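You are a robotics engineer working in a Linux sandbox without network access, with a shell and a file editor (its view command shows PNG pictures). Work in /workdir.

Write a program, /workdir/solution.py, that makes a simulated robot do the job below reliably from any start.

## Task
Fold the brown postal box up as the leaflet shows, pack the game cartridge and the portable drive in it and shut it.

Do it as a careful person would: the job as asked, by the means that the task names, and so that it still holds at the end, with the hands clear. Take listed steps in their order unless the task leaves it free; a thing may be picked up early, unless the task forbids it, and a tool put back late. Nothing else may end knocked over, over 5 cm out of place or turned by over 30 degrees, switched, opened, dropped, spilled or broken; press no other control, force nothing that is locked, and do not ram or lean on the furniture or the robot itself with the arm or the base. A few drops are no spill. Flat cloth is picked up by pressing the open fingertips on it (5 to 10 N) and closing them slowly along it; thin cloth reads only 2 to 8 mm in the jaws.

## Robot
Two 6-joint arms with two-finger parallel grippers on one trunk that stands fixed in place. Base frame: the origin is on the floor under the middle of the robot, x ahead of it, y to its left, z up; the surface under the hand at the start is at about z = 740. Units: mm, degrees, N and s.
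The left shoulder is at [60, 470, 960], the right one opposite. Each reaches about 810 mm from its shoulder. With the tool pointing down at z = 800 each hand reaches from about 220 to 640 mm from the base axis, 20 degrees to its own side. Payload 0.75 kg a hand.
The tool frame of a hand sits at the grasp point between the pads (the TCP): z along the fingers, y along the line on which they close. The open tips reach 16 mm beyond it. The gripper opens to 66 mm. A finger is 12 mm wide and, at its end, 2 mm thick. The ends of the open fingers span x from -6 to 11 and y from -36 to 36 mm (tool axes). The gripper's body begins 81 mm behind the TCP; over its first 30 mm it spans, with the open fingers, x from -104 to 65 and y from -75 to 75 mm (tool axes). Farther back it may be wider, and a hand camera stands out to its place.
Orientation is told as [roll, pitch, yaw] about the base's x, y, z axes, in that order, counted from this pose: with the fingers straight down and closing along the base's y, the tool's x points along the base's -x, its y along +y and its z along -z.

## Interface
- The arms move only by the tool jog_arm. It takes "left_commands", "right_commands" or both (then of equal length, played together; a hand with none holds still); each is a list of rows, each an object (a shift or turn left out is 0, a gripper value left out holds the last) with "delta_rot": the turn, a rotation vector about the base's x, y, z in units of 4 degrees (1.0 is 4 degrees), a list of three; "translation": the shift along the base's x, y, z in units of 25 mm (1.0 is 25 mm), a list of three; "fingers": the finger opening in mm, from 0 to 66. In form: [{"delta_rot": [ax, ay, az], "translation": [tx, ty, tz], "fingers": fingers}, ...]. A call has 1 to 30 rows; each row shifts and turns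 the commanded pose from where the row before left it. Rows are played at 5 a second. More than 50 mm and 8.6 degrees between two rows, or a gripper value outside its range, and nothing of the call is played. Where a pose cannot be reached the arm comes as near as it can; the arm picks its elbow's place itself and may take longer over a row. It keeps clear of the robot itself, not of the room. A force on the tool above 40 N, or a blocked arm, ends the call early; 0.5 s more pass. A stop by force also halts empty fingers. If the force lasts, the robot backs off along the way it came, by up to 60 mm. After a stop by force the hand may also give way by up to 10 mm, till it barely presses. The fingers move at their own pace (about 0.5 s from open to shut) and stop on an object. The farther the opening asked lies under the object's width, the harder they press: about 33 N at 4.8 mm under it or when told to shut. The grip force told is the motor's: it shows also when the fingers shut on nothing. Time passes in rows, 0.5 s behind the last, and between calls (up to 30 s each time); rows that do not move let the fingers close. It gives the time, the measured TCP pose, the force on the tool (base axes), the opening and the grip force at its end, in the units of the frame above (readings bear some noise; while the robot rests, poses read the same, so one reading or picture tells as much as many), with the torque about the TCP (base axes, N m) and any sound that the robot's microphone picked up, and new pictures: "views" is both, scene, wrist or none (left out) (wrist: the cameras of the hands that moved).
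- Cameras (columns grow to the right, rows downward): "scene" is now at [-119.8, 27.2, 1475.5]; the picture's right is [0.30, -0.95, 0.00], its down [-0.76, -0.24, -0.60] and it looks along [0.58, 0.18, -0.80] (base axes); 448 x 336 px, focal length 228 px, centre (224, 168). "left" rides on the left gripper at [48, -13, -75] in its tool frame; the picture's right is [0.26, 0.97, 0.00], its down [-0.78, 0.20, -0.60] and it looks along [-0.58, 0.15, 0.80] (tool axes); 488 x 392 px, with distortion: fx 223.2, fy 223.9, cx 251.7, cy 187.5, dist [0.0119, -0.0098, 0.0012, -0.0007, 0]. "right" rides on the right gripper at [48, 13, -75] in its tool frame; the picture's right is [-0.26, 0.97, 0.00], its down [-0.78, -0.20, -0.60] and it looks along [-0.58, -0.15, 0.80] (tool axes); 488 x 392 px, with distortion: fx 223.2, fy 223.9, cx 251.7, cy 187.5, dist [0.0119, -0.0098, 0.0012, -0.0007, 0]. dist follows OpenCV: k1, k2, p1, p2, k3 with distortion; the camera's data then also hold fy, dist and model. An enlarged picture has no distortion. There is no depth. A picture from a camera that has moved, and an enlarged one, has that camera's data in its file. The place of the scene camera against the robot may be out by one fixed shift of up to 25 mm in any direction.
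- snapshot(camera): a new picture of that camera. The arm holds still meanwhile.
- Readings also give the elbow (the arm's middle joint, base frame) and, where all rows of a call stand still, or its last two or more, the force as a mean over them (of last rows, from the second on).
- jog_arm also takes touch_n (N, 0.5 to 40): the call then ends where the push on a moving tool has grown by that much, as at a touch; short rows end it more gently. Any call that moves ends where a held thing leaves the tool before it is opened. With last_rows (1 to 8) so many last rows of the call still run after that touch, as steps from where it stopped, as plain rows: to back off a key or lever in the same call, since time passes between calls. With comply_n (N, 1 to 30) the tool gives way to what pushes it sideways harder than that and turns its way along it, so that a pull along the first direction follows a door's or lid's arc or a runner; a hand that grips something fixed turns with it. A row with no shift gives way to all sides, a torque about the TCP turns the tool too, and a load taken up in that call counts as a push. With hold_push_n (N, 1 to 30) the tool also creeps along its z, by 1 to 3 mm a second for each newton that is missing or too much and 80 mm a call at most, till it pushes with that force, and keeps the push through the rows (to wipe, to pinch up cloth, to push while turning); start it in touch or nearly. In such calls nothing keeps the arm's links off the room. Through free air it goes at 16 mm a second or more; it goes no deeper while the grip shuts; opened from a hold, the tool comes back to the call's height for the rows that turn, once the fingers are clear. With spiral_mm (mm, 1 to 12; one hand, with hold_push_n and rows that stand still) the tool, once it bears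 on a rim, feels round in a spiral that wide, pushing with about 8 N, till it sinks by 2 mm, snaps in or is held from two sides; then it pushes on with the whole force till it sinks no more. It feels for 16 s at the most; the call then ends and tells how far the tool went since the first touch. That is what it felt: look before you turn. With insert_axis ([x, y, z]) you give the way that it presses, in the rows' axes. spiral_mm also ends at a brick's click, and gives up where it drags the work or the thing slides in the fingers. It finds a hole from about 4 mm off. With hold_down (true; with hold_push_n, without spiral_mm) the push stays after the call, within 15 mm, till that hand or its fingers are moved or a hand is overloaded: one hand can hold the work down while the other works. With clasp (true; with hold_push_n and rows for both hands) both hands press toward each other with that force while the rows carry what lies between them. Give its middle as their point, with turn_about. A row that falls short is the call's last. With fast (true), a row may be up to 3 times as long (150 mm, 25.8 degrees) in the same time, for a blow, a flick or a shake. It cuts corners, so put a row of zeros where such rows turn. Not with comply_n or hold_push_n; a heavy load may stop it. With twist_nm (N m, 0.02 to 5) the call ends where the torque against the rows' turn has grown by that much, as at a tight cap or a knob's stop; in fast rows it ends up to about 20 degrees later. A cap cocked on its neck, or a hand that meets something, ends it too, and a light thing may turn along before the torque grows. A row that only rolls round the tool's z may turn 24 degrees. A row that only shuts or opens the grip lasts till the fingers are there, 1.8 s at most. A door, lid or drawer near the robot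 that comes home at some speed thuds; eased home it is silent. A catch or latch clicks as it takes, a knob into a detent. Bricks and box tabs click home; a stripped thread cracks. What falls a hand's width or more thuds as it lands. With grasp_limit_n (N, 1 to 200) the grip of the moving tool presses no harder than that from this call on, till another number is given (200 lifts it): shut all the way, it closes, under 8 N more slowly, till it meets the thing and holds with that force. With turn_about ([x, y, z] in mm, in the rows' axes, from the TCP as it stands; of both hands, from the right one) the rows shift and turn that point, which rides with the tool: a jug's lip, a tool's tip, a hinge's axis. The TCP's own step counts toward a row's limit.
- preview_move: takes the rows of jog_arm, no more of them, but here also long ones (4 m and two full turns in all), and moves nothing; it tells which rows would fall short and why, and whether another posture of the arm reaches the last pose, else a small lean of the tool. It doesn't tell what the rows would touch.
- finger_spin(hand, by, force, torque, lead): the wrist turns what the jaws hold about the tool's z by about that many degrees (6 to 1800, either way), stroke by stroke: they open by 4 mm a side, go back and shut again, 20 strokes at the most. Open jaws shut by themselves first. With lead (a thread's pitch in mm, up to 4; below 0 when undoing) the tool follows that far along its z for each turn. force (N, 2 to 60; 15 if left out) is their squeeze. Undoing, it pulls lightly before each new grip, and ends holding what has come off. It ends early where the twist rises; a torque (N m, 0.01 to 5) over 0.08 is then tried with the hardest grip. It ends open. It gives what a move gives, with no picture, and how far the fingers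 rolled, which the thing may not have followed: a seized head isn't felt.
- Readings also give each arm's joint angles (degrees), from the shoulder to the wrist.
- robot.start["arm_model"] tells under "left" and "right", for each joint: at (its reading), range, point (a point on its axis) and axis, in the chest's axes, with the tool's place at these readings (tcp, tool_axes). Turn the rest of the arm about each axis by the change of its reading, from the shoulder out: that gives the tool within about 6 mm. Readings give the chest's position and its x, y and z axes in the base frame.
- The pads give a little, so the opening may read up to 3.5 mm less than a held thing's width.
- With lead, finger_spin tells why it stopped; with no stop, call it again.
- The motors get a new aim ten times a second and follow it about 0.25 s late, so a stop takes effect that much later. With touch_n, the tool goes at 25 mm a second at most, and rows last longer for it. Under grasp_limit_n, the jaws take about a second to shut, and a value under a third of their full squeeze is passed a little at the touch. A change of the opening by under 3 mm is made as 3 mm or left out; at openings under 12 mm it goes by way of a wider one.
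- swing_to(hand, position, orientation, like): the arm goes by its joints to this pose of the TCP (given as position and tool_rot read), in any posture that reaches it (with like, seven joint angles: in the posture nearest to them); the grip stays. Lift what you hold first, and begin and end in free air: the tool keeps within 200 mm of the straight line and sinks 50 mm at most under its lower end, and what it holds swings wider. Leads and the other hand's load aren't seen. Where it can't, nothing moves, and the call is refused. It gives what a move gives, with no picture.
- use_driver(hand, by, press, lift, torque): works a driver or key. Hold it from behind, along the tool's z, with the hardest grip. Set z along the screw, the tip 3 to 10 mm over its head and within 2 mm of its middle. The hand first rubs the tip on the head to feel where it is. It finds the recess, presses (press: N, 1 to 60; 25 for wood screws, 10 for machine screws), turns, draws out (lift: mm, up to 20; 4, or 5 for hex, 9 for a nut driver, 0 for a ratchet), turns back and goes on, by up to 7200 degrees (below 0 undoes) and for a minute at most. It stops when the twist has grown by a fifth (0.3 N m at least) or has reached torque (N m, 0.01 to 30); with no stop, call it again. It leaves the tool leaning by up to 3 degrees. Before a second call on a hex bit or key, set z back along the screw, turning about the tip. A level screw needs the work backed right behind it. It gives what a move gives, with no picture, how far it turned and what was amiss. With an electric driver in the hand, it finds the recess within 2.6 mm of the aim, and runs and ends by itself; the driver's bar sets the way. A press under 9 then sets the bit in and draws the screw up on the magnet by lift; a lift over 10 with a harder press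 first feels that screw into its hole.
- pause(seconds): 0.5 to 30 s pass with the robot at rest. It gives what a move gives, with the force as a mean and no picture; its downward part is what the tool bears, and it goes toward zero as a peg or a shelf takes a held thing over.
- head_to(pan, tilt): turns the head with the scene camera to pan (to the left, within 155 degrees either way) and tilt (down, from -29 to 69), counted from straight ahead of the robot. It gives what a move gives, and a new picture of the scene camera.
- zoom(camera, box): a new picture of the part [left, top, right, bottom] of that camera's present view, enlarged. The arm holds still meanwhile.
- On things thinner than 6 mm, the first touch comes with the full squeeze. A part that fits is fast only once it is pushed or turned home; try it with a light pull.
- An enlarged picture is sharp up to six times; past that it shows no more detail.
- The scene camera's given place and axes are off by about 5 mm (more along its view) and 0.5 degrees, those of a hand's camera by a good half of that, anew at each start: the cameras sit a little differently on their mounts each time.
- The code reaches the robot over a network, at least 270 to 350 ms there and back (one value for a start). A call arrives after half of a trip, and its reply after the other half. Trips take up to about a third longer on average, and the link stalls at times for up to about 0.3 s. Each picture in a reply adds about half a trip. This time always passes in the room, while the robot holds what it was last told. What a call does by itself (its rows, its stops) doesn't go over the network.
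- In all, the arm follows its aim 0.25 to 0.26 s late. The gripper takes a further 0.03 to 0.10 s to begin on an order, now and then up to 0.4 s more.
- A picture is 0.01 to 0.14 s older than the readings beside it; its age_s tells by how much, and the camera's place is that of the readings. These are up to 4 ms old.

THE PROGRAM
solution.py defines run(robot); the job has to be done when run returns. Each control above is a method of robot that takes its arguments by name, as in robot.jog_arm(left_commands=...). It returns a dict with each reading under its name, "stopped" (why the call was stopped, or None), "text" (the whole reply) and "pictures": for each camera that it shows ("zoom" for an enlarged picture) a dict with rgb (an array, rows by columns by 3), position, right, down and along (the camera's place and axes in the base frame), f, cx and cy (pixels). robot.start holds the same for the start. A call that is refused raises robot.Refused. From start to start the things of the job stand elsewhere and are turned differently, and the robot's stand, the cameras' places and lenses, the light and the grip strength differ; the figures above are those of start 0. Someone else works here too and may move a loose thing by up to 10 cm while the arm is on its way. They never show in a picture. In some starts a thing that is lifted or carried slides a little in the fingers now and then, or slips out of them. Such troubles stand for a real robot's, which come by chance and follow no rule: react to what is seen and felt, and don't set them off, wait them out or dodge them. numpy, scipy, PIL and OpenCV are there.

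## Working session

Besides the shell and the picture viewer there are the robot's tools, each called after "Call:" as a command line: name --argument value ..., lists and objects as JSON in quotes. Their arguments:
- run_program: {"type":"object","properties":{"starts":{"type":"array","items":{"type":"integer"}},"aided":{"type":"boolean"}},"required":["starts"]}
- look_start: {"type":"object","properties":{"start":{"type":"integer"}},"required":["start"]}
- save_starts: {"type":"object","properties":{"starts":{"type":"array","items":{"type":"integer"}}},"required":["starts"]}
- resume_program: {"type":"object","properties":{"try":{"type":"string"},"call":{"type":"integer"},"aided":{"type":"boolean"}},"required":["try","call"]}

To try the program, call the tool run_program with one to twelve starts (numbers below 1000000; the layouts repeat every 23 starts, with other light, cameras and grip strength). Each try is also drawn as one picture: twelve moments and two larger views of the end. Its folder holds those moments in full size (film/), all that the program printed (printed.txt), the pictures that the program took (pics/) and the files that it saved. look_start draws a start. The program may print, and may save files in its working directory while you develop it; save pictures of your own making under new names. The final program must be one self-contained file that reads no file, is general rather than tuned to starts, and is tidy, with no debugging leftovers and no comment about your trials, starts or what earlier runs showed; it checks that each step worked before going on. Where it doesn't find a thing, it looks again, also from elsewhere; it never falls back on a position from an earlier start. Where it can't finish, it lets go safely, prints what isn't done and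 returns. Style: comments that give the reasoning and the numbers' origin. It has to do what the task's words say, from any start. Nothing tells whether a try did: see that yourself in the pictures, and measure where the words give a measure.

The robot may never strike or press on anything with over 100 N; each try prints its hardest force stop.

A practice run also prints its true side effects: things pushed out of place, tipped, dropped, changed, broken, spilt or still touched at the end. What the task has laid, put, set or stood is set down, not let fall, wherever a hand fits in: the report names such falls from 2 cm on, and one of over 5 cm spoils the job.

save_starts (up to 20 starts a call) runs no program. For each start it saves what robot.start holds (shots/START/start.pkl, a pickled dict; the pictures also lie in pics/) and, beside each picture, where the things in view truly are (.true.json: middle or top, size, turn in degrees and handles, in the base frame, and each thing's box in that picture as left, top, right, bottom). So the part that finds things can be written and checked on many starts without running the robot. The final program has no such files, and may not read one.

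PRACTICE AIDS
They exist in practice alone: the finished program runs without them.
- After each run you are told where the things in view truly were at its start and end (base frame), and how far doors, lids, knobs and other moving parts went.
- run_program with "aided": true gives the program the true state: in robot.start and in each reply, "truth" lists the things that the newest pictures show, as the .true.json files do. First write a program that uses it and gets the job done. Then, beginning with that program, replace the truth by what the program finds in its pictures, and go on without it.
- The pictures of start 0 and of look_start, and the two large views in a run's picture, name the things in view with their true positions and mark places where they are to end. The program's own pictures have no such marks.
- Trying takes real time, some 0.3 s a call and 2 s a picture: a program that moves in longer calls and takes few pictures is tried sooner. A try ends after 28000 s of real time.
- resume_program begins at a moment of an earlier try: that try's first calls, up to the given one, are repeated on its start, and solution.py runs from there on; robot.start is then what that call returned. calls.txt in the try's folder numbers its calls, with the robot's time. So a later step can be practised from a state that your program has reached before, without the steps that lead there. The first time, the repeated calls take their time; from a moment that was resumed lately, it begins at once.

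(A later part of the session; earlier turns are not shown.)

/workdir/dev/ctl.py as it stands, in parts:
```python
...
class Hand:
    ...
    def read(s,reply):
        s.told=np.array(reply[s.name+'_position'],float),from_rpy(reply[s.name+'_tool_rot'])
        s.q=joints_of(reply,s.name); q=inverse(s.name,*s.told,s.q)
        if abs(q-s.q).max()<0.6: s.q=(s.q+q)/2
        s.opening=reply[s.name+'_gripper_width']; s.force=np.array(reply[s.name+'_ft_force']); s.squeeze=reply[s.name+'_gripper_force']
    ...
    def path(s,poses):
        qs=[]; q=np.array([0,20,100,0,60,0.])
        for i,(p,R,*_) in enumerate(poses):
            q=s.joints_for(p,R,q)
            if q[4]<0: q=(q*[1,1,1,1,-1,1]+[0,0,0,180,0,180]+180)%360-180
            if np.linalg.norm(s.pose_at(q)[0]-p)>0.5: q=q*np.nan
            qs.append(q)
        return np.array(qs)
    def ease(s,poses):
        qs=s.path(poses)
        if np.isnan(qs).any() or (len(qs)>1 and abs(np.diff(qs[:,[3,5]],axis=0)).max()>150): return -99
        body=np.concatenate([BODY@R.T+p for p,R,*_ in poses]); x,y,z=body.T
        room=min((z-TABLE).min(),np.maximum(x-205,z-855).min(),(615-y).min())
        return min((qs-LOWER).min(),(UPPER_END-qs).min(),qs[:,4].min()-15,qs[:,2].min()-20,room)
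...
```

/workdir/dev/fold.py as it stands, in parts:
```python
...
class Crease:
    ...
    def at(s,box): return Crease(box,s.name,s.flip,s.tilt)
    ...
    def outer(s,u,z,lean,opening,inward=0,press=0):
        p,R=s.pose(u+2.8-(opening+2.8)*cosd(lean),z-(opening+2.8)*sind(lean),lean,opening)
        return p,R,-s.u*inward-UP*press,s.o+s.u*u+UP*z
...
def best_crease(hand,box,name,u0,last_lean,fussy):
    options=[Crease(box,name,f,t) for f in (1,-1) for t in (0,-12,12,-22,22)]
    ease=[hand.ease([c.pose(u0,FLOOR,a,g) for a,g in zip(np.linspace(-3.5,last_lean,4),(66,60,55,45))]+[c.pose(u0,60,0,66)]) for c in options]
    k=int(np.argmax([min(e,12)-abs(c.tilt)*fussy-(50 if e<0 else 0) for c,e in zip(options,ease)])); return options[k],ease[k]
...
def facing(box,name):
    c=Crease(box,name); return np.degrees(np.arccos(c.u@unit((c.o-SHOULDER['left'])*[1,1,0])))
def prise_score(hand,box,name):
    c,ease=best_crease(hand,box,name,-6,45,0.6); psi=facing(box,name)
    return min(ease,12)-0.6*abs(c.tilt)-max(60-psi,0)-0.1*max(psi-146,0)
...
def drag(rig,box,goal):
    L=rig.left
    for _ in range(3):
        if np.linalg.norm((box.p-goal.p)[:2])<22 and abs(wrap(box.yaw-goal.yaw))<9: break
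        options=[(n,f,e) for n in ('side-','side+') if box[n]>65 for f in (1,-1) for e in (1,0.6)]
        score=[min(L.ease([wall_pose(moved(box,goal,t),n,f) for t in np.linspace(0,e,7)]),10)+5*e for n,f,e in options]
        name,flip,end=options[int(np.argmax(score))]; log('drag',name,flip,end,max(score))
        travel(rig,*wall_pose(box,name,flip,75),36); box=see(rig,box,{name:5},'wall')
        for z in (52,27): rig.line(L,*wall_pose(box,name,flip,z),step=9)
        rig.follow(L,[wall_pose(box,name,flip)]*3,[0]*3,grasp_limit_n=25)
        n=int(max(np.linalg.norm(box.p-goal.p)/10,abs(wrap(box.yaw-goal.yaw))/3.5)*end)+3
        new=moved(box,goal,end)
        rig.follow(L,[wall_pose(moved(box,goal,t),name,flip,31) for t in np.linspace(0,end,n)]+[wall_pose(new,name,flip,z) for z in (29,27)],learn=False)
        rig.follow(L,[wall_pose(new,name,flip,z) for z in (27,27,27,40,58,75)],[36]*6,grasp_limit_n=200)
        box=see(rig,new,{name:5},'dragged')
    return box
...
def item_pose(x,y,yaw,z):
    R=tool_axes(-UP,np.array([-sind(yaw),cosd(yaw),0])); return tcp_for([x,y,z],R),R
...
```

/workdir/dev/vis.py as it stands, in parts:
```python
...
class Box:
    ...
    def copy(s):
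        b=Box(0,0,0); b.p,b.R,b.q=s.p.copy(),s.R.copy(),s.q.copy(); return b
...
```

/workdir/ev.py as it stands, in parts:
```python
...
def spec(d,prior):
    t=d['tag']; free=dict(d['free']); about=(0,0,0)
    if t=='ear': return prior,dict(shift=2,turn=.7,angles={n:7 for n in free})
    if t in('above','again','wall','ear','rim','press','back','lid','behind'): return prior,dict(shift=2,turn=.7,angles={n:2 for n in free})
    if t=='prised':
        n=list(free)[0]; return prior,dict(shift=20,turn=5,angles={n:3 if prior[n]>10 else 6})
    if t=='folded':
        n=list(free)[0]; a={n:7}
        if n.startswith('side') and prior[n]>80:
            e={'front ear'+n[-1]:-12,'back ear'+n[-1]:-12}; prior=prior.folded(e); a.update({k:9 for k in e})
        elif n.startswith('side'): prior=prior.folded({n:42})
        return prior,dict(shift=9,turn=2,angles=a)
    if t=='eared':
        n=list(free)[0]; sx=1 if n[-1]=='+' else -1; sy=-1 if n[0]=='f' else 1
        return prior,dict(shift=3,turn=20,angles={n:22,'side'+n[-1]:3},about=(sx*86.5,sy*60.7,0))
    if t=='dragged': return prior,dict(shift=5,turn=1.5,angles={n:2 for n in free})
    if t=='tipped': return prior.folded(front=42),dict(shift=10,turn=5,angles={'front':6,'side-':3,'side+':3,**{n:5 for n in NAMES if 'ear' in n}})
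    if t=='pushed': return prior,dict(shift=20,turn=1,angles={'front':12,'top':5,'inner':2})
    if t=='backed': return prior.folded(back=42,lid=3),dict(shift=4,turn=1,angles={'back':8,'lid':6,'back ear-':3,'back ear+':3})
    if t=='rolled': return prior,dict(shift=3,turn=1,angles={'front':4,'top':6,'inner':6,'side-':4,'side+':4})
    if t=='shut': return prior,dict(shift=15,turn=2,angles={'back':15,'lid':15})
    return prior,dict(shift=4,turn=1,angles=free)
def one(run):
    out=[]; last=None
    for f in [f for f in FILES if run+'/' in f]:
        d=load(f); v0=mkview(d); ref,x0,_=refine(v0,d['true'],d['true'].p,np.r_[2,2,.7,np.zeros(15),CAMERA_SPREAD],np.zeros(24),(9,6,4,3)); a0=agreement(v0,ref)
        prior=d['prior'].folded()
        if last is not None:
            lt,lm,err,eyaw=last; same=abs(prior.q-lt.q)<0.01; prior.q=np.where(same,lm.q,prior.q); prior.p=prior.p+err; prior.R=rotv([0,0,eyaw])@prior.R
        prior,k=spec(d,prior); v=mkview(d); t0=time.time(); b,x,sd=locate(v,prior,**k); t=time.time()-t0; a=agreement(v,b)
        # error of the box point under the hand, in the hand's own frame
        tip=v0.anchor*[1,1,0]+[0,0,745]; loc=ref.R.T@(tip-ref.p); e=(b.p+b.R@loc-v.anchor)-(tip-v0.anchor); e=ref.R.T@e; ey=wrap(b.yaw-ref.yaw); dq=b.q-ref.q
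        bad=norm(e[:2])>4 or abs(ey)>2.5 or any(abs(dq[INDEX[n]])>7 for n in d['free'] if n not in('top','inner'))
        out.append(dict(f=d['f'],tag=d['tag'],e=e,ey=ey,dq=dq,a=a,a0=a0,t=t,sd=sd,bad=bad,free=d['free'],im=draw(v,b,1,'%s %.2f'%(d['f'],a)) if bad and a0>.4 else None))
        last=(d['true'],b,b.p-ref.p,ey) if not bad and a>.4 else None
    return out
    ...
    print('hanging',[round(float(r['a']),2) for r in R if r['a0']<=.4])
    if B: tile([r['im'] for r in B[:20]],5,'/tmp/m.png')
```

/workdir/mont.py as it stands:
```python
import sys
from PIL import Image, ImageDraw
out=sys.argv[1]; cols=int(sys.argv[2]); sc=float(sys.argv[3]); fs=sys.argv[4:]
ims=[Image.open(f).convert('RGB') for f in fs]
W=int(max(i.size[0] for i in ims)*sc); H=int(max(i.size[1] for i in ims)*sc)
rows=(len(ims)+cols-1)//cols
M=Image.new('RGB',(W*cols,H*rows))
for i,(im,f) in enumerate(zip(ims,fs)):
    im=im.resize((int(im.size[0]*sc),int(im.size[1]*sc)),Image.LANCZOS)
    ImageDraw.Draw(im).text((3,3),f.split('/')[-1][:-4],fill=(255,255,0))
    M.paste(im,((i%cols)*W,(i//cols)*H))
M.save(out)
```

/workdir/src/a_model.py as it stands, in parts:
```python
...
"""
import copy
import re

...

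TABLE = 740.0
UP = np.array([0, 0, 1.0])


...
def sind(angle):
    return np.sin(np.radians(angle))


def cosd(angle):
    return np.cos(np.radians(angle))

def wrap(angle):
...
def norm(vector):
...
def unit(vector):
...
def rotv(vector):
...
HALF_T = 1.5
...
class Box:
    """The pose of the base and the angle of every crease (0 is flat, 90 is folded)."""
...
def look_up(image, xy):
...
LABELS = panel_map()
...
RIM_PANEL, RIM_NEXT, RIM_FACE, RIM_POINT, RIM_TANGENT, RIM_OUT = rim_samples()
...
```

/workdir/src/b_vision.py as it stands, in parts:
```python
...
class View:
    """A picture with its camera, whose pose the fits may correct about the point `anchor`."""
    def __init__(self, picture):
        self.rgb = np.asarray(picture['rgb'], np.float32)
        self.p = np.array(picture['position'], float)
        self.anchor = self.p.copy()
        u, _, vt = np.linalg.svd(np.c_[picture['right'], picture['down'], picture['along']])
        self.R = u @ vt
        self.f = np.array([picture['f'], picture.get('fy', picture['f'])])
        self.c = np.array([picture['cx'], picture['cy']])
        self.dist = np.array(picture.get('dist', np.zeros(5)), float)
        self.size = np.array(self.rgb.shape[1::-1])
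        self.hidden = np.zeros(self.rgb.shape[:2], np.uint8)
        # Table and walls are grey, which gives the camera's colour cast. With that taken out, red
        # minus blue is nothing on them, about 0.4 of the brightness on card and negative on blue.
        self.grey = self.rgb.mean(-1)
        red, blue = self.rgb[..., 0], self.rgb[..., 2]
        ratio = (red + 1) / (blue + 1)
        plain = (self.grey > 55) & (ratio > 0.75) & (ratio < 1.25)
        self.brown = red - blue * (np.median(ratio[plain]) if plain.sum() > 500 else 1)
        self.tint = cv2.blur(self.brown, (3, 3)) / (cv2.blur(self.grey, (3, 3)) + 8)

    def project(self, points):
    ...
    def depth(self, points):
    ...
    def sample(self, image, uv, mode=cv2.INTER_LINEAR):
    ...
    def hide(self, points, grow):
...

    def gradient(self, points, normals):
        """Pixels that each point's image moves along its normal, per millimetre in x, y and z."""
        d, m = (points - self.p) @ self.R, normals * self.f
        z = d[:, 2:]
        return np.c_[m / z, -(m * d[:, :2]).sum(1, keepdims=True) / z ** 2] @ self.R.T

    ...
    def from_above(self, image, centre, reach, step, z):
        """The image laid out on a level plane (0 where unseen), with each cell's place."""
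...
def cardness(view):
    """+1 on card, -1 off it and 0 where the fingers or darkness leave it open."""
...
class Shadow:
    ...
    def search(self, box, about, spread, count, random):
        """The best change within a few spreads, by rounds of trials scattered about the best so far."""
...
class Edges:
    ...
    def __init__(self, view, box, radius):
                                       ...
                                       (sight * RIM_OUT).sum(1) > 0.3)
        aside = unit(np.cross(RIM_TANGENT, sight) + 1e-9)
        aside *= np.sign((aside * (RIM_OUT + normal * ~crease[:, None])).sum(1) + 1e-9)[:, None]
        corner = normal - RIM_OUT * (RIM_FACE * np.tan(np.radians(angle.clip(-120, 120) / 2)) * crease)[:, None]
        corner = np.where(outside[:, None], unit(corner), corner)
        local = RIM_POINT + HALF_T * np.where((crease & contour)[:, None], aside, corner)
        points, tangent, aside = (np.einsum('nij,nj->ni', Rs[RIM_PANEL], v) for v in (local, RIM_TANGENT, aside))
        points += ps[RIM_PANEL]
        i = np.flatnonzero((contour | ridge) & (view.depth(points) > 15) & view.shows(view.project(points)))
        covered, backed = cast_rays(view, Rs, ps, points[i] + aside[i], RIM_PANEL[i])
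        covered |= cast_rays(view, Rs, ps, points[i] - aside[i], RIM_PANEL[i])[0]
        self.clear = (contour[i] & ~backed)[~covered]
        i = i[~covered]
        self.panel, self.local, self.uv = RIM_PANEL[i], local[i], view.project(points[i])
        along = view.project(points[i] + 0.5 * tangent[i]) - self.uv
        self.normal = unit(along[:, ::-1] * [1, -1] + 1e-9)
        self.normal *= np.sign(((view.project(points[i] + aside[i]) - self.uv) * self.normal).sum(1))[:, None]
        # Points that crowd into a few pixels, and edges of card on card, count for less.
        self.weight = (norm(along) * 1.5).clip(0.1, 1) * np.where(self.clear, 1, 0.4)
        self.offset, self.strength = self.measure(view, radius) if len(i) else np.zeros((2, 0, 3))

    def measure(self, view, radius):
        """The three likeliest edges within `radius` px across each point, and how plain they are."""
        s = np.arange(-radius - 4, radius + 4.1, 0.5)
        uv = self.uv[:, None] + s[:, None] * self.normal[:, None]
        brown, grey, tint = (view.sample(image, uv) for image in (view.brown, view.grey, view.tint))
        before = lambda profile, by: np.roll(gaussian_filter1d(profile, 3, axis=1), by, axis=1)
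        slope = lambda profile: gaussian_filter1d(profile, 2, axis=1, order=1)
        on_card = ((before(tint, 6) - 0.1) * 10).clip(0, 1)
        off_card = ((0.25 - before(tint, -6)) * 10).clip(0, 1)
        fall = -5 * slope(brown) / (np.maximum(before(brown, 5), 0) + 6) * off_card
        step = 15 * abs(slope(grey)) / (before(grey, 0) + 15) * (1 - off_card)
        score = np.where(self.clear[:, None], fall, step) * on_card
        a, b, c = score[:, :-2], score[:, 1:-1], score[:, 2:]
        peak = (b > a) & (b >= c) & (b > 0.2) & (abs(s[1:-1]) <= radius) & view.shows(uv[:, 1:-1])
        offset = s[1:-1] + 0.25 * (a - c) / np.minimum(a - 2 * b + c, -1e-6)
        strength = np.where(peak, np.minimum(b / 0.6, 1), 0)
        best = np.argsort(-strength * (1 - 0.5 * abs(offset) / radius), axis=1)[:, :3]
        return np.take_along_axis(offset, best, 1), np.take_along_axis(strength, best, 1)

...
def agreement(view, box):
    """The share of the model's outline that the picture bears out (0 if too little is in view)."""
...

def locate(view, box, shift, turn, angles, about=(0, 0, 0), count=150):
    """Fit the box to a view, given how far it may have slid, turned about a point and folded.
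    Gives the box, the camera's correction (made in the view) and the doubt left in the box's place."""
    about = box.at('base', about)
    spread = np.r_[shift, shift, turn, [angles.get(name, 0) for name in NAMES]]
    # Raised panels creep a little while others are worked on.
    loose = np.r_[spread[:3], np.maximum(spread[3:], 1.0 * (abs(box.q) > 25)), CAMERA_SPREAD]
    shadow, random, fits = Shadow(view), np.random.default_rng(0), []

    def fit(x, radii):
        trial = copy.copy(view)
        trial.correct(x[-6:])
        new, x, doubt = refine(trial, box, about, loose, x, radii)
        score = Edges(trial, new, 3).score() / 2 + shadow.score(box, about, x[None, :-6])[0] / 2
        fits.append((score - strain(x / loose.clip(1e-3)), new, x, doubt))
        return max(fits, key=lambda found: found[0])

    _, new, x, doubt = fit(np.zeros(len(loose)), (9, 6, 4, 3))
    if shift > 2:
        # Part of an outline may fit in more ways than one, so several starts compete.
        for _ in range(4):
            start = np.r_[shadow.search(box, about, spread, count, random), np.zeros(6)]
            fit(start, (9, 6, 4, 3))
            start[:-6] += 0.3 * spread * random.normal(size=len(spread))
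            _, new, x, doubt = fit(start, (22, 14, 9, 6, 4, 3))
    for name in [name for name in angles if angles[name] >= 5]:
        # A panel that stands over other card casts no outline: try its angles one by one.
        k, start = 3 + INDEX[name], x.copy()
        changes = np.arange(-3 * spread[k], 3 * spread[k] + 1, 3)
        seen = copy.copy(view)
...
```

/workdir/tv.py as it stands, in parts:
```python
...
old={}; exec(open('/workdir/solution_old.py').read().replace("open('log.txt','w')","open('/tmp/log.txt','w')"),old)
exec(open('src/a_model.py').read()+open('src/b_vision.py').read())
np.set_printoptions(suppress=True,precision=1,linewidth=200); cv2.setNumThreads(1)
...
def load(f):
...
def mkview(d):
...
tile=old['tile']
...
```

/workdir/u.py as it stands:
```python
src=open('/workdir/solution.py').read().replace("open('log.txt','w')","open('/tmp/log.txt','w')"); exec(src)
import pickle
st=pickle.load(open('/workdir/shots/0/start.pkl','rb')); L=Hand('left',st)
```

```bash
cd /workdir && python3 - <<'E'
s=open('src/b_vision.py').read()
s=s.replace('''        self.normal = unit(along[:, ::-1] * [1, -1] + 1e-9)
        self.normal *= np.sign(((view.project(points[i] + aside[i]) - self.uv) * self.normal).sum(1))[:, None]
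''','''        across = unit(along[:, ::-1] * [1, -1] + 1e-9)
        across *= np.sign(((view.project(points[i] + aside[i]) - self.uv) * across).sum(1))[:, None]
        # Offsets count in pixels, but no finer than half a millimetre: the card is not that exact.
        coarse = (0.5 * view.f[0] / view.depth(points[i])).clip(1, 2.5)[:, None]
        self.stride, self.normal = across * coarse, across / coarse
''').replace("uv = self.uv[:, None] + s[:, None] * self.normal[:, None]","uv = self.uv[:, None] + s[:, None] * self.stride[:, None]")
s=s.replace("about=(0, 0, 0), count=150","about=None, count=120").replace("    about = box.at('base', about)\n    spread","    about = view.anchor if about is None else box.at('base', about)\n    spread")
s=s.replace("for _ in range(4):\n            start","for _ in range(3):\n            start")
open('src/b_vision.py','w').write(s)
s=open('ev.py').read()
s=s.replace("if run+'/' in f]","if run+'/' in f and re.search(sys.argv[1],f)]").replace("last=(d['true']","last=None and (d['true']").replace("dict(shift=20,turn=5,angles={n:3","dict(shift=12,turn=6,angles={n:3")
s=s.replace("    if B: tile","    B+=[r for r in R if r['a0']>.3 and r['a']<.7 and not r['bad']]\n    if B: tile").replace("if bad and a0>.4 else","if bad or a<.7 else")
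open('ev.py','w').write(s)
E
time OMP_NUM_THREADS=1 OPENBLAS_NUM_THREADS=1 python3 ev.py 's2.._prised|_rim|_press.pkl|_ear.pkl|_wall'
```

```text
wall     n=39 bad=0 e med 0.4 max 1.8 yaw max 0.1  free max 0.8 anyq 6 agree min 0.67 med 0.85 t 0.1
ear      n=38 bad=0 e med 0.2 max 1.1 yaw max 0.3  free max 1.5 anyq 1 agree min 0.49 med 0.88 t 0.3
rim      n= 7 bad=0 e med 0.4 max 1.1 yaw max 0.2  free max 0.5 anyq 1 agree min 0.99 med 1.00 t 0.1
press    n= 7 bad=0 e med 0.2 max 0.6 yaw max 0.0  free max 0.6 anyq 1 agree min 0.60 med 0.82 t 0.1
prised   n=16 bad=0 e med 0.6 max 0.9 yaw max 0.8  free max 2.5 anyq 2 agree min 0.94 med 1.00 t 0.8
hanging [0.0, 0.01, 0.0, 0.0]
real	0m24.505s
user	0m43.273s
sys	0m0.199s
```

View /tmp/m.png

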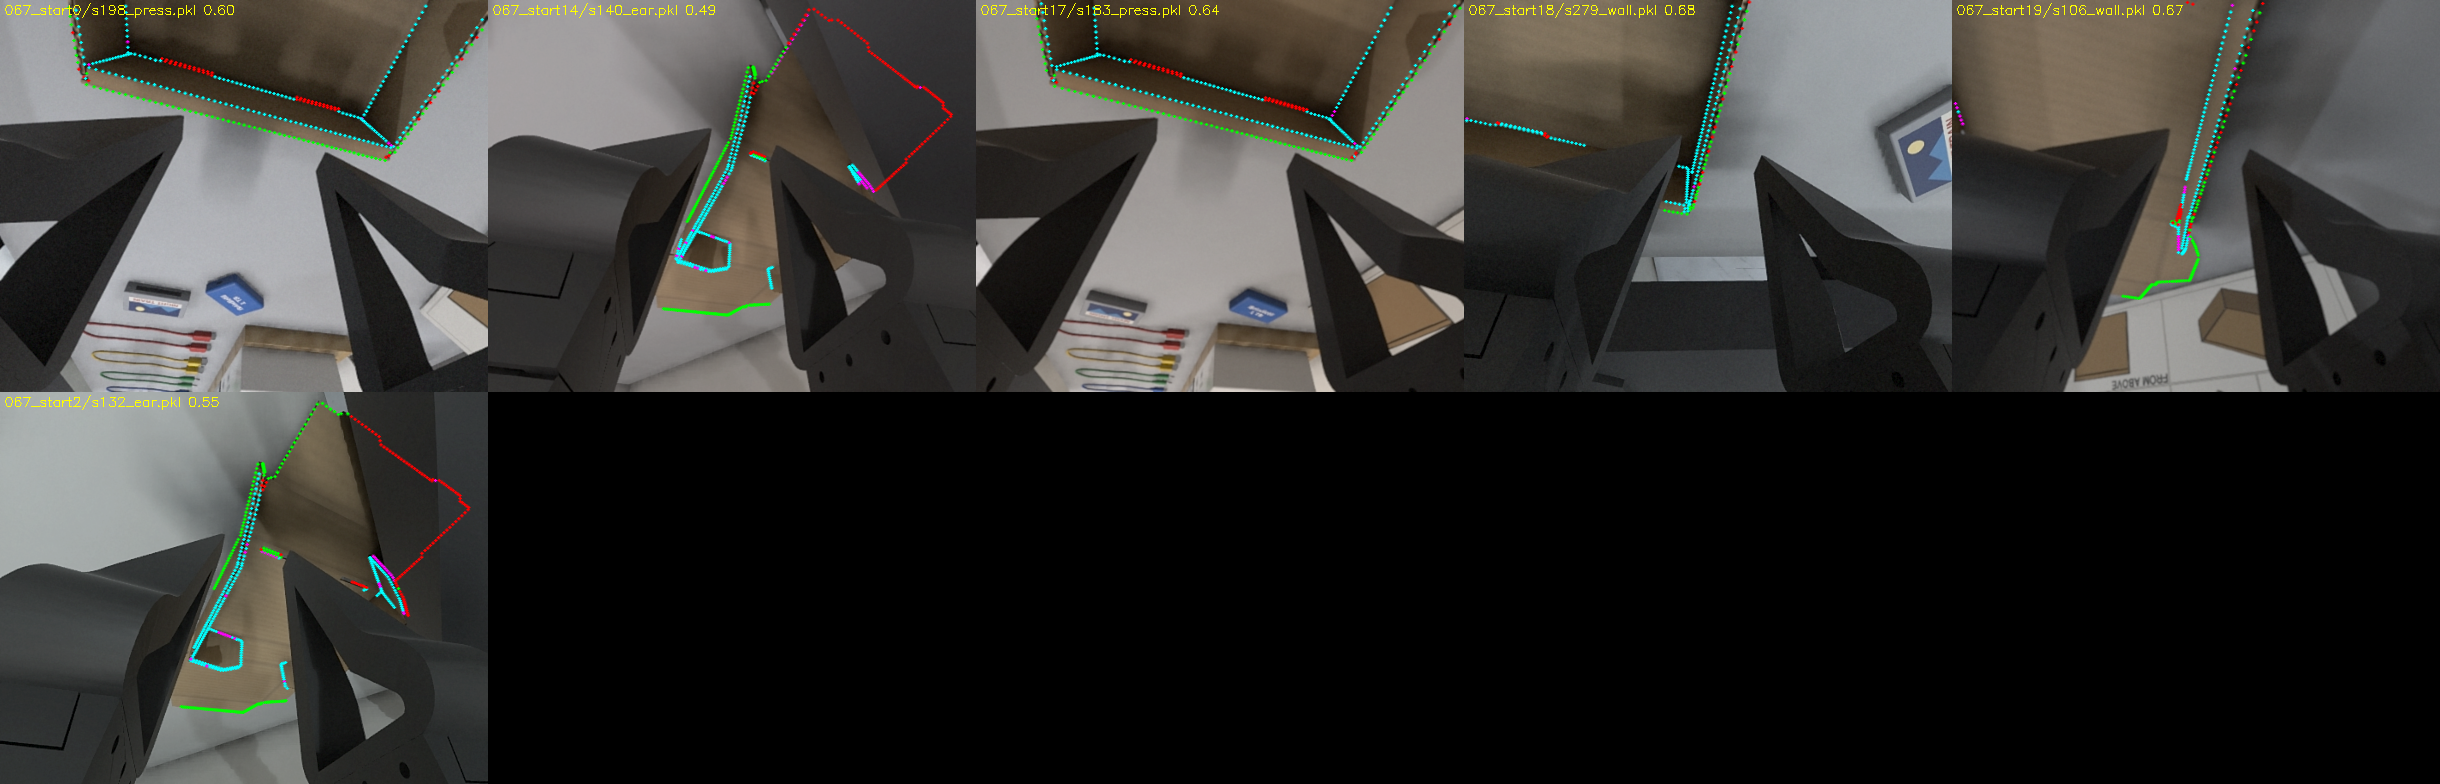

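```bash
cd /workdir && python3 - <<'E'
s=open('src/b_vision.py').read()
s=s.replace('''        self.hidden = np.zeros(self.rgb.shape[:2], np.uint8)
''','''        self.hidden = np.zeros(self.rgb.shape[:2], np.uint8)
''').replace('''    def gradient(self''','''    def hide_stand(self):
        """The robot's stand overhangs the table, and flat card can slide under it."""
        self.hide(np.mgrid[-100:STAND_X + 1:61, -700:701:35, 755:STAND_TOP + 1:85].reshape(3, -1).T, 1)

    def gradient(self''')
s=s.replace('''        i = np.flatnonzero((contour | ridge) &''','''        contour &= (RIM_PANEL != 0) | crease | (box['inner'] < 45)  # the tabs fill the slots
        i = np.flatnonzero((contour | ridge) &''')
s+='''def find_blank(view):
    """The flat blank, by trying its outline at every place and turn on the table; None if it fits nowhere."""
    step = 4
    card, _, places = view.from_above(cardness(view), (400, 280), 560, step, TABLE + 2 * HALF_T)
    across = np.arange(-288, 289, step)
    cells = np.dstack(np.meshgrid(across, across))
    best = (0.55, None)
    for yaw in range(-180, 180, 4):
        shape = (look_up(LABELS, cells @ rotv([0, 0, yaw])[:2, :2]) >= 0).astype(np.float32)
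        _, cover, _, (column, row) = cv2.minMaxLoc(cv2.matchTemplate(card, shape / shape.sum(), cv2.TM_CCORR))
        if cover > best[0]:
            best = (cover, Box(*places[row + len(across) // 2, column + len(across) // 2, :2], yaw))
    return best[1]


# The things to pack lie flat and are 16 mm thick. Each is known by a blue oblong on its top: the
# drive's whole case, and the picture on the cartridge's label, which has a white strip beside it.
ITEM_HEIGHT = 16
Item = collections.namedtuple('Item', 'name width blue aside')
CARTRIDGE = Item('game cartridge', 54, (70, 32), 6)
DRIVE = Item('portable drive', 50, (80, 50), 0)


def find_item(view, item, near, reach, step):
    """The place (x, y, yaw of the long side) of an item within `reach` of a point, or None."""
    blueness = ((-view.tint - 0.2) / 0.25).clip(0, 1) * (view.grey > 12)
    blue, seen, places = view.from_above(blueness.astype(np.float32), near, reach + 50, step, TABLE + ITEM_HEIGHT)
    grey = view.from_above(view.grey, near, reach + 50, step, TABLE + ITEM_HEIGHT)[0]
    # Closing bridges the lettering; opening removes leads.
    disc = lambda size: cv2.getStructuringElement(cv2.MORPH_ELLIPSE, (int(size / step) | 1,) * 2)
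    mask = cv2.morphologyEx((blue > 0.5).astype(np.uint8), cv2.MORPH_CLOSE, disc(12))
    best = (3, None)
    for contour in cv2.findContours(cv2.morphologyEx(mask, cv2.MORPH_OPEN, disc(7)), cv2.RETR_EXTERNAL,
                                    cv2.CHAIN_APPROX_NONE)[0]:
        middle, (long, short), yaw = cv2.minAreaRect(contour)
        if long < short:
            long, short, yaw = short, long, yaw + 90
        size = (np.array([long, short]) + 1) * step
        place = places[0, 0, :2] + np.array(middle) * step
        misfit = norm((size - item.blue) / 4)
        if misfit < best[0] and norm(place - near[:2]) < reach:
            across = np.array([-sind(yaw), cosd(yaw)])
            strip = np.outer(np.linspace(-25, 25, 21), [cosd(yaw), sind(yaw)]) + place - places[0, 0, :2]
            sides = [view.sample(grey, (strip + side * across * (size[1] / 2 + 6)) / step + 0.5).mean() for side in (1, -1)]
            best = (misfit, (*(place + across * item.aside * np.sign(sides[0] - sides[1])), yaw), size, sides)
    return best[1:]


'''
open('src/b_vision.py','w').write(s)
s=open('src/a_model.py').read().replace('import copy\n','import collections\nimport copy\n').replace("TABLE = 740.0\n","TABLE = 740.0\nSTAND_X, STAND_TOP = 205, 840  # front and top of the platform that the robot stands on\n"); open('src/a_model.py','w').write(s)
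E
cat > /tmp/a.py <<'E'
exec(open('tv.py').read()); import json
ims=[]
for f in sorted(glob.glob('runs/0[67]*/i[0-9]*.pkl'))[:12]:
    d=pickle.load(open(f,'rb')); h=object.__new__(old['Hand']); h.__dict__.update(d['hand']); d['hand']=h; v=mkview(d); x,y,yaw=d['true']; it=CARTRIDGE if d['name'][0]=='g' else DRIVE
    g=np.dstack(np.meshgrid(np.arange(-60,60,.4),np.arange(-45,45,.4),[0.]))@rotv([0,0,yaw]).T+[x,y,756]; uv=v.project(g)
    im=np.dstack([v.sample(v.rgb[...,c],uv) for c in range(3)]).astype(np.uint8).copy(); t=(v.sample(v.tint,uv)*-200+50).clip(0,255).astype(np.uint8)
    cv2.rectangle(im,(int(150-(43 if it is CARTRIDGE else 40)/.4),int(112.5-it.width/.8)),(int(150+(43 if it is CARTRIDGE else 40)/.4),int(112.5+it.width/.8)),(0,255,0)); ims+=[im,np.dstack([t]*3)]
    r=find_item(v,it,np.array([x,y]),100,1); print(it.name,r[0] and (rotv([0,0,-yaw])@[r[0][0]-x,r[0][1]-y,0])[:2],r[0] and '%.1f'%((r[0][2]-yaw+90)%180-90),r[1:])
tile(ims,6,'/tmp/m.png')
for s in range(23):
    st=pickle.load(open(f'shots/{s}/start.pkl','rb')); v=View(st['pictures']['scene']); v.hide_stand(); T=json.load(open(glob.glob(f'shots/{s}/pics/*scene.true.json')[0])); T=T.get('things',T) if isinstance(T,dict) else T; T={t['name']:t for t in T}
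    t0=time.time(); b=find_blank(v); tb=T['brown postal box']; b2,_,sd=locate(v,b,2,1,{},(0,0,0)); off=b2.p[:2]-tb['centre'][:2]
    out='%d %s %.1f %.1f a %.2f %.1fs'%(s,off,wrap(b.yaw-tb['yaw']),wrap(b2.yaw-tb['yaw']),agreement(v,b2),time.time()-t0)
    for it in (CARTRIDGE,DRIVE):
        r=find_item(v,it,np.array([420,150]),450,2); t=T.get(it.name)
        out+=' | '+('none' if r[0] is None or not t else '%s %.0f %s'%(np.array(r[0][:2])-off-t['centre'][:2],(r[0][2]-t['yaw']+90)%180-90,r[1]))
    print(out)
E
OMP_NUM_THREADS=1 python3 /tmp/a.py
```

```text
game cartridge [-1.5 13.6] 0.6 (array([68.9, 28.2]), [np.float32(103.56166), np.float32(100.72989)])
portable drive [-1.4 -0.3] -1.0 (array([78.8, 49.8]), [np.float32(109.78989), np.float32(75.30369)])
game cartridge [-0.3  1.9] -0.3 (array([68.6, 28.3]), [np.float32(94.120255), np.float32(35.86917)])
portable drive [ 0.9 -0.5] -0.3 (array([78.4, 49.4]), [np.float32(86.269066), np.float32(42.869713)])
game cartridge [-2.2  4.7] 0.8 (array([69.5, 28.7]), [np.float32(96.772156), np.float32(82.059586)])
portable drive [-3.4  0.1] 0.1 (array([78.6, 49.6]), [np.float32(63.163376), np.float32(107.240326)])
game cartridge [ 1.4 -1. ] 1.0 (array([68.9, 27.9]), [np.float32(95.823296), np.float32(127.72233)])
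portable drive [-3.5  0.9] 0.6 (array([78.2, 49.7]), [np.float32(109.33845), np.float32(124.859726)])
game cartridge [ 1.4 -1.7] 1.0 (array([68.9, 27.9]), [np.float32(97.56197), np.float32(129.99776)])
portable drive [-3.6  1.4] 0.4 (array([78.3, 49.6]), [np.float32(107.50407), np.float32(124.77828)])
game cartridge [ 1.1 -1.7] 1.0 (array([68.2, 27.9]), [np.float32(108.12899), np.float32(144.5881)])
portable drive [-3.5  1.3] 0.8 (array([78.5, 49.7]), [np.float32(117.07152), np.float32(134.78304)])
0 [15.8  0.1] 1.0 0.9 a 0.74 0.6s | [-2.8 -9.2] 1 [66.5 24.9] | [-7.3 -6.6] -1 [86.9 57.2]
1 [ 9.3 13.1] -1.0 -0.9 a 0.74 0.5s | none | none
2 [-2.9  5. ] -1.0 -0.4 a 0.83 0.6s | none | [-4.8  0.3] 0 [87.9 52.7]
3 [15.2 -7.1] 0.0 -0.1 a 0.81 0.5s | none | none
4 [5.9 7. ] -1.0 -0.8 a 0.70 0.6s | none | none
5 [ 1. 10.] 0.0 0.1 a 0.68 0.6s | none | [-8.4 -3.9] -1 [90.  54.5]
6 [-3.1  3.1] 2.0 1.4 a 0.70 0.6s | none | [-1.9 -1. ] 2 [89.5 56.1]
7 [ -4.  -11.7] 2.0 1.3 a 0.63 0.6s | none | [-4.4  1.1] 1 [82.7 59.7]
8 [-2. -2.] 2.0 1.5 a 0.62 0.6s | none | [-6.2 -1. ] 1 [87.9 54. ]
9 [ 6.  21.1] -2.0 -1.8 a 0.65 0.6s | [  5.1 -10.4] 2 [62.4 27.2] | none
10 [5.  2.1] 1.0 0.7 a 0.62 0.6s | [ 1.3 -2.4] 4 [67.1 26. ] | none
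11 [-10.9   3.8] 0.0 -0.2 a 0.63 0.6s | none | [-7.6 -0.1] 1 [87.1 56.9]
12 [-4.9  2.6] -1.0 -0.6 a 0.74 0.6s | none | [-7.3 -1.7] -0 [89.3 55.1]
13 [26. 21.] 1.0 1.1 a 0.77 0.6s | none | none
14 [23.8  5. ] 0.0 -0.0 a 0.84 0.4s | none | [-5.2 -3.8] -0 [88.3 55.6]
15 [-0.9  3.9] -1.0 -0.4 a 0.65 0.4s | none | [-5.9  1.8] 1 [86.7 56.4]
16 [  7.1 -11. ] 0.0 -0.0 a 0.71 0.4s | none | none
17 [ 0.  -3.1] 1.0 0.7 a 0.81 0.4s | [-6.8  0.8] -1 [61.6 25.6] | none
18 [-5.1 -5.1] 0.0 -0.3 a 0.83 0.6s | none | [-8.2 -3. ] -0 [87.5 56.3]
19 [11.1  4.9] -1.0 -1.1 a 0.80 0.5s | [4.1 9.3] 0 [61.4 24.6] | none
20 [4.8 4.9] 0.0 -0.0 a 0.79 0.6s | none | none
21 [-9.2 -6.1] 0.0 -0.1 a 0.66 0.5s | none | [-5.7 -2.5] -0 [88.  58.7]
22 [27.2 16.9] 0.0 0.1 a 0.64 0.5s | none | none
```

View /tmp/m.png

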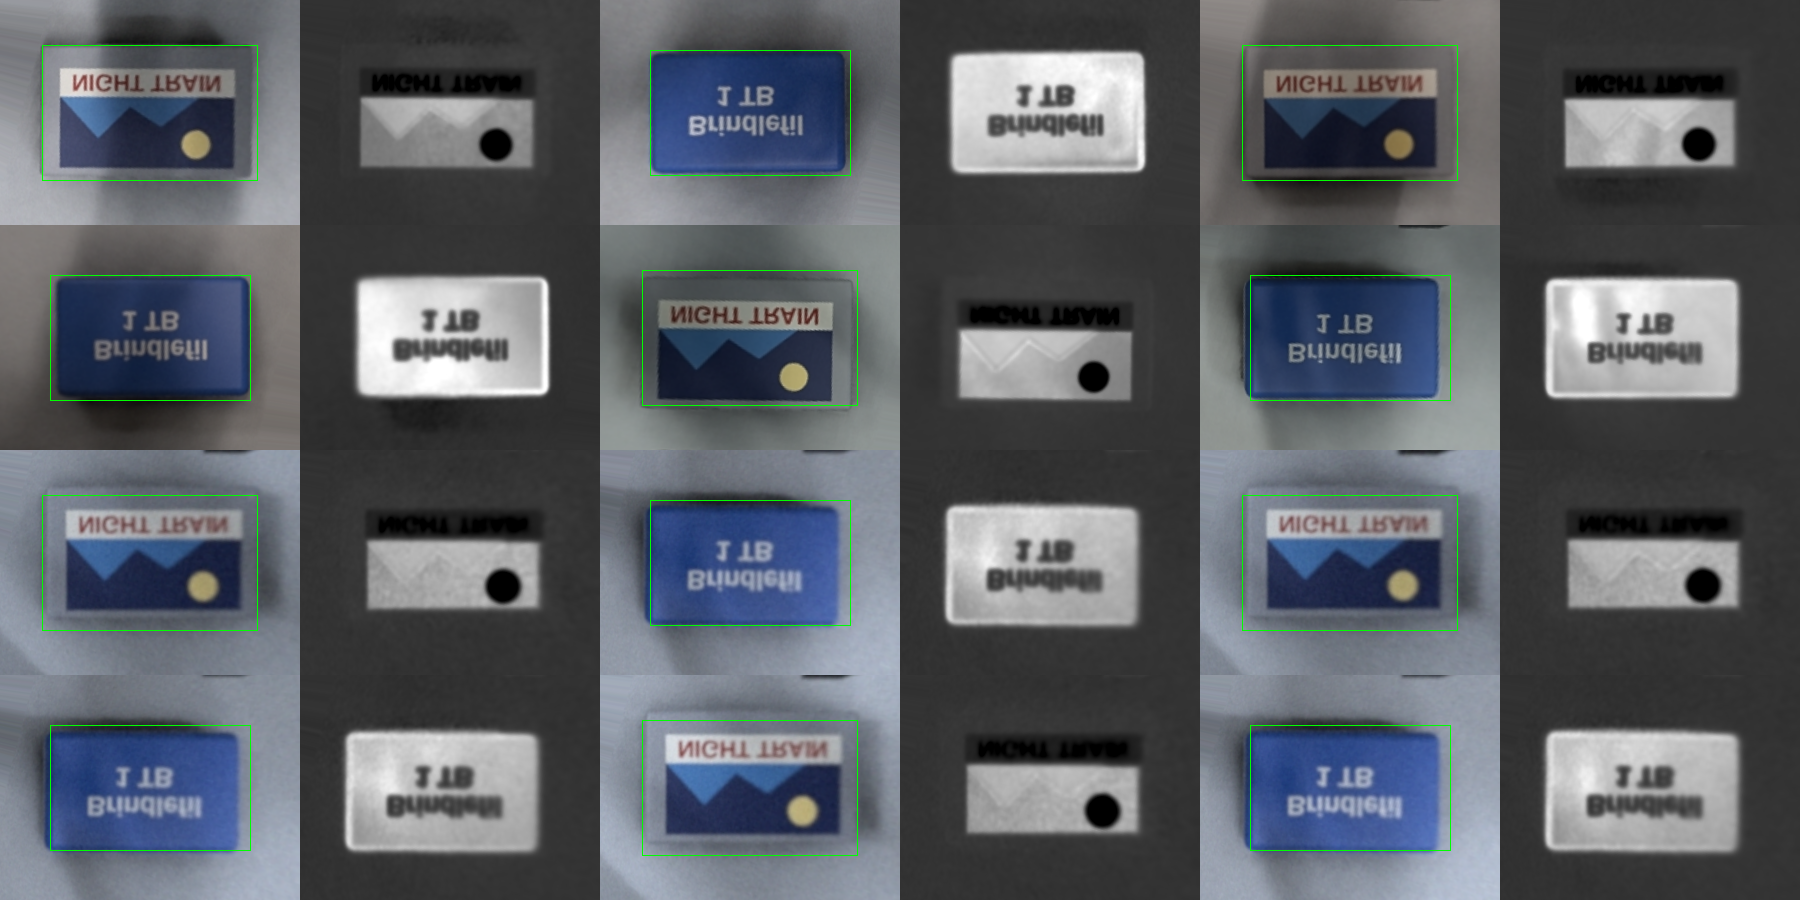

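```bash
cd /workdir && for s in 0 3 18; do echo == $s; grep -E "item|gripped|carried|packed|HALT|TEXT.*(body|reach)" runs/067_start$s/log.txt | cut -c1-330; done; python3 - <<'E'
import json,glob
for s in (0,6,2,17):
    fs=sorted(glob.glob(f'/workdir/runs/067_start{s}/pics/*.true.json'))
    print(s,len(fs), sorted(glob.glob(f'/workdir/runs/067_start{s}/*.txt')+glob.glob(f'/workdir/runs/067_start{s}/*.json')))
E
cat > /tmp/a.py <<'E'
exec(open('u.py').read())
Ls=[(408,292,-29),(311,251,-19),(459,327,29),(317,311,-112),(434,273,-91),(363,370,-36),(483,377,-54),(360,288,-62),(362,318,-62),(366,327,-30),(335,294,-73),(363,320,-76),(417,341,-91),(458,323,7),(392,243,12),(349,244,-87),(317,251,-84),(460,299,63),(433,377,-124),(385,303,-111),(403,299,0),(425,278,-80),(329,251,-56),(360,320,-65),(370,330,-75),(354,370,-108),(350,390,-115),(340,380,-125)]
for i,l in enumerate(Ls):
    b=Box(*l); print(i,l,[(round(prise_score(L,b,n)),round(facing(b,n)),best_crease(L,b,n,-6,45,.6)[0].tilt) for n in('side-','side+')])
E
python3 /tmp/a.py
```

```text
== 0
[360] item game cartridge (351.0, 13.0, 175.0) (351.0, 13.0, 175.0)
[363] gripped 53.10 22.70 3.46
[365] carried 53.10
[370] see packed 157 0.62 [404.2 254.9] -5.8 | T (404,254,741,-6,t0) top=88.2 side-=89.2 inner=91.0 back ear-=89.1 front=89.4 back=37.7 back ear+=89.0 side+=89.3 wing-=92.3 flap=96.4 
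[375] item portable drive (458.0, 53.0, 136.0) (458.0, 53.0, 136.0)
[378] gripped 49.30 22.90 2.64
[380] carried 49.30
[385] see packed 141 0.71 [405.1 254.2] -5.9 | T (404,254,741,-6,t0) top=88.2 side+=89.3 back ear+=89.0 inner=91.0 front ear+=89.6 front=89.4 back=37.7 side-=89.2 wing-=92.3 flap=96.4 
[385] CHECKPOINT packed 385
== 3
[343] TEXT left hand out of reach, approached as far as the arm can: row 1 (row 1: the arm would meet the robot's body; short by 11.0 mm and 1.0 degrees) ['stopped', 'text', 'time', 'left hand out of reach, approached as far as the arm can', "left joints allow a turn about the tool's z of", 'head pan, tilt', 'truth', 'pictures']
[344] HALT left hand out of reach, approached as far as the arm can: row 1 (row 1: the arm would meet the robot's body; short by 11.0 mm and 1.0 degrees)
== 18
[325] TEXT left hand out of reach, approached as far as the arm can: row 1 (row 1: the arm can't take that pose from this posture; short by 9.0 mm and 0.0 degrees) ['stopped', 'text', 'time', 'left hand out of reach, approached as far as the arm can', "left joints allow a turn about the tool's z of", 'head pan, tilt', 'truth', '
[326] HALT left hand out of reach, approached as far as the arm can: row 1 (row 1: the arm can't take that pose from this posture; short by 9.0 mm and 0.0 degrees)
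0 0 ['/workdir/runs/067_start0/calls.txt', '/workdir/runs/067_start0/log.txt', '/workdir/runs/067_start0/printed.txt']
6 0 ['/workdir/runs/067_start6/calls.txt', '/workdir/runs/067_start6/log.txt', '/workdir/runs/067_start6/printed.txt']
2 0 ['/workdir/runs/067_start2/calls.txt', '/workdir/runs/067_start2/log.txt', '/workdir/runs/067_start2/printed.txt']
17 0 ['/workdir/runs/067_start17/calls.txt', '/workdir/runs/067_start17/log.txt', '/workdir/runs/067_start17/printed.txt']
0 (408, 292, -29) [(0, 178, 12), (-62, 2, -12)]
1 (311, 251, -19) [(-23, 151, 0), (-38, 18, 12)]
2 (459, 327, 29) [(12, 121, 0), (-7, 41, 0)]
3 (317, 311, -112) [(12, 83, 0), (-9, 65, -22)]
4 (434, 273, -91) [(12, 105, 0), (6, 54, 0)]
5 (363, 370, -36) [(-2, 156, 22), (-44, 14, -12)]
6 (483, 377, -54) [(12, 130, 0), (-13, 35, 0)]
7 (360, 288, -62) [(5, 140, 0), (-30, 25, -12)]
8 (362, 318, -62) [(5, 134, 0), (-27, 28, -12)]
9 (366, 327, -30) [(-4, 173, 22), (-60, 4, -12)]
10 (335, 294, -73) [(5, 127, 0), (-23, 32, -12)]
11 (363, 320, -76) [(9, 117, 0), (-10, 40, 0)]
12 (417, 341, -91) [(12, 96, 0), (12, 60, 0)]
13 (458, 323, 7) [(12, 146, 0), (-32, 23, 0)]
14 (392, 243, 12) [(-6, 123, -22), (-9, 39, 0)]
15 (349, 244, -87) [(12, 119, 0), (-9, 40, 0)]
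16 (317, 251, -84) [(7, 124, 0), (-18, 35, 0)]
17 (460, 299, 63) [(12, 82, 0), (12, 75, 0)]
18 (433, 377, -124) [(11, 59, 0), (12, 97, 0)]
19 (385, 303, -111) [(12, 83, 0), (12, 71, 0)]
20 (403, 299, 0) [(4, 146, 0), (-33, 22, 12)]
21 (425, 278, -80) [(12, 117, 0), (-4, 44, 0)]
22 (329, 251, -56) [(-2, 158, 22), (-44, 14, -12)]
23 (360, 320, -65) [(6, 130, 0), (-24, 31, -12)]
24 (370, 330, -75) [(10, 116, 0), (-9, 41, 0)]
25 (354, 370, -108) [(12, 75, 0), (12, 74, 0)]
26 (350, 390, -115) [(12, 65, 0), (7, 83, 0)]
27 (340, 380, -125) [(10, 58, 0), (-11, 90, -22)]
```

```bash
cd /workdir && tail -6 runs/067_start3/log.txt | cut -c1-200; sed -n 336,345p runs/067_start3/calls.txt | tr '\n' ';'; tail -5 runs/067_start18/log.txt | cut -c1-200; sed -n 318,327p runs/067_start18/calls.txt | tr '\n' ';'; grep -A30 "CHECKPOINT packed" runs/067_start0/log.txt | cut -c1-170 | grep -E "lid|see" | head -12; cat > /tmp/a.py <<'E'
exec(open('u.py').read()); import json,glob
for s in range(23):
    T=json.load(open(glob.glob(f'shots/{s}/pics/*scene.true.json')[0])); T=T.get('things',T) if isinstance(T,dict) else T; out=str(s)
    for t in T:
        if t['name'] in('game cartridge','portable drive'):
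            x,y=t['centre'][:2]; out+=' | %s (%d,%d,%d) '%(t['name'][0],x,y,t['yaw'])+str([(round(L.ease([item_pose(x,y,t['yaw']+f,z) for z in (830,745)])),round(L.path([item_pose(x,y,t['yaw']+f,745)])[0][5])) for f in (0,180)])
    print(out)
E
python3 /tmp/a.py; python3 mont.py /tmp/m.png 4 1.2 runs/067_start3/film/1[12]* runs/067_start18/film/1[12]* runs/067_start0/v370* runs/067_start0/v385* runs/067_start6/v*packed*
```

```text
[333]   held 8.30
[334]   tipped 8.50 [-7.2 -1.3  6.2] (429,303,807,-3,t81) front=90.5 top=89.3 side+=89.2 side-=89.6 back=79.5 back ear+=88.8 back ear-=89.9 wing+=89.7 wing-=92.5 flap=96.8 
[338] see backed 120 0.57 [424.9 237. ] -3.0 | T (424,238,741,-3,t0) top=86.5 inner=92.6 front=89.4 side+=89.2 side-=89.6 back ear+=88.9 back ear-=89.8 back=36.5 wing-=92.5 flap=96.8 
[338] CHECKPOINT back 338
[343] TEXT left hand out of reach, approached as far as the arm can: row 1 (row 1: the arm would meet the robot's body; short by 11.0 mm and 1.0 degrees) ['stopped', 'text', 'time', 'left hand out of 
[344] HALT left hand out of reach, approached as far as the arm can: row 1 (row 1: the arm would meet the robot's body; short by 11.0 mm and 1.0 degrees)
336 747.3 s jog_arm;337 750.4 s jog_arm;338 750.8 s snapshot;339 752.1 s jog_arm;340 755.1 s jog_arm;341 756.1 s swing_to;342 757.6 s jog_arm;343 759.5 s jog_arm;344 760.6 s jog_arm;[318]   tipped 8.80 [-6.6 -1.5  6.8] (428,316,806,-4,t81) inner=96.1 front=90.5 top=84.5 side+=89.0 side-=90.1 back=79.6 back ear+=90.2 back ear-=89.0 wing+=89.9 wing-=91.7 flap=93.0 
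[322] see backed 123 0.68 [422.9 252.1] -3.7 | T (422,253,741,-4,t0) top=83.3 inner=95.7 front=89.4 side-=90.1 side+=89.0 back ear-=89.0 back ear+=90.2 back=37.2 wing-=91.7 flap=92.9 
[322] CHECKPOINT back 322
[325] TEXT left hand out of reach, approached as far as the arm can: row 1 (row 1: the arm can't take that pose from this posture; short by 9.0 mm and 0.0 degrees) ['stopped', 'text', 'time', 'left ha
[326] HALT left hand out of reach, approached as far as the arm can: row 1 (row 1: the arm can't take that pose from this posture; short by 9.0 mm and 0.0 degrees)
318 706.5 s jog_arm;319 714.5 s pause;320 719.8 s jog_arm;321 722.9 s jog_arm;322 723.3 s snapshot;323 724.6 s jog_arm;324 727.3 s jog_arm;325 728.5 s swing_to;326 729.6 s jog_arm;[385] lid 19.28 -1
[390] see lid 243 0.73 [403.6 253.1] -5.8 | T (404,254,741,-6,t0) flap=96.4 wing+=90.9 wing-=92.3 side+=89.3 side-=89.2 top=88.2 inner=91.0 front=89.4 front ear+=89.6 
[394]   up 38.40 [-9.3  4.9 -1.6] (396,208,743,-6,t1) flap=112.0 lid=4.4 wing+=90.9 wing-=92.3 back=69.3 back ear+=89.0 back ear-=89.1 side+=89.3 side-=89.2 top=88.2 inne
[395]   over 26.20 [-7.6 10.6  5.3] (399,203,741,-5,t0) lid=41.0 flap=138.7 wing+=90.9 wing-=92.3 top=88.2 inner=91.0 front=89.4 side+=89.2 front ear+=89.6 side-=89.2 
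[399] see creased 272 0.77 [406.4 252.1] -6.2 | T (406,253,741,-6,t0) flap=98.9 lid=21.2 wing-=92.3 wing+=90.9 back=48.0 back ear-=90.0 back ear+=90.0 top=88.1 side-=89.2
[403] see behind 188 0.89 [406.5 252.3] -6.0 | T (406,253,741,-6,t0) flap=98.9 lid=21.2 wing-=92.3 side+=89.2 side-=89.2 top=88.1 inner=91.0 front=89.4 
[405]    shut [ 0.6  2.6 -1.1] [-8.5  4.7 -0.6] (406,253,741,-6,t0) flap=98.9 lid=28.2 wing-=92.3 back=76.4 side-=89.2 inner=91.0 
[406]    shut [ 1.6  3.9 -0.2] [-8.7  7.4  1.3] (405,251,741,-6,t0) flap=98.6 lid=47.1 wing-=92.3 inner=91.0 side-=89.2 
[407]    shut [1.5 0.7 0.9] [0.  1.2 4.5] (405,250,741,-5,t0) flap=98.5 lid=60.2 inner=91.0 wing-=92.3 side-=89.2 
[408]    shut [ 1.4  1.8 -0.2] [-5.6  5.   3.5] (406,250,741,-5,t0) flap=98.4 lid=70.2 inner=91.0 wing-=92.3 side-=89.2 
[409]    shut [ 1.9  2.5 -0.2] [-5.8  5.8  2.5] (406,248,741,-5,t0) flap=98.3 lid=80.0 inner=91.0 wing-=92.3 side-=89.2 
[410]    shut [3.1 3.2 7.8] [-7.6  8.3 17.7] (407,247,741,-4,t0) flap=98.2 lid=85.0 inner=91.0 wing-=92.3 side-=89.2 
0 | g (351,13,175) [(18, 127), (17, -52)] | p (458,53,136) [(-3, 178), (8, -2)]Traceback (most recent call last):
  File "/tmp/a.py", line 6, in <module>
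    x,y=t['centre'][:2]; out+=' | %s (%d,%d,%d) '%(t['name'][0],x,y,t['yaw'])+str([(round(L.ease([item_pose(x,y,t['yaw']+f,z) for z in (830,745)])),round(L.path([item_pose(x,y,t['yaw']+f,745)])[0][5])) for f in (0,180)])
                                                                                                                                                    ~~~~~^^^^^^^^^^^^^^^^^^^^^^^^^^^^^^^^^^^^^^^^^^^^^^^
ValueError: cannot convert float NaN to integer
```

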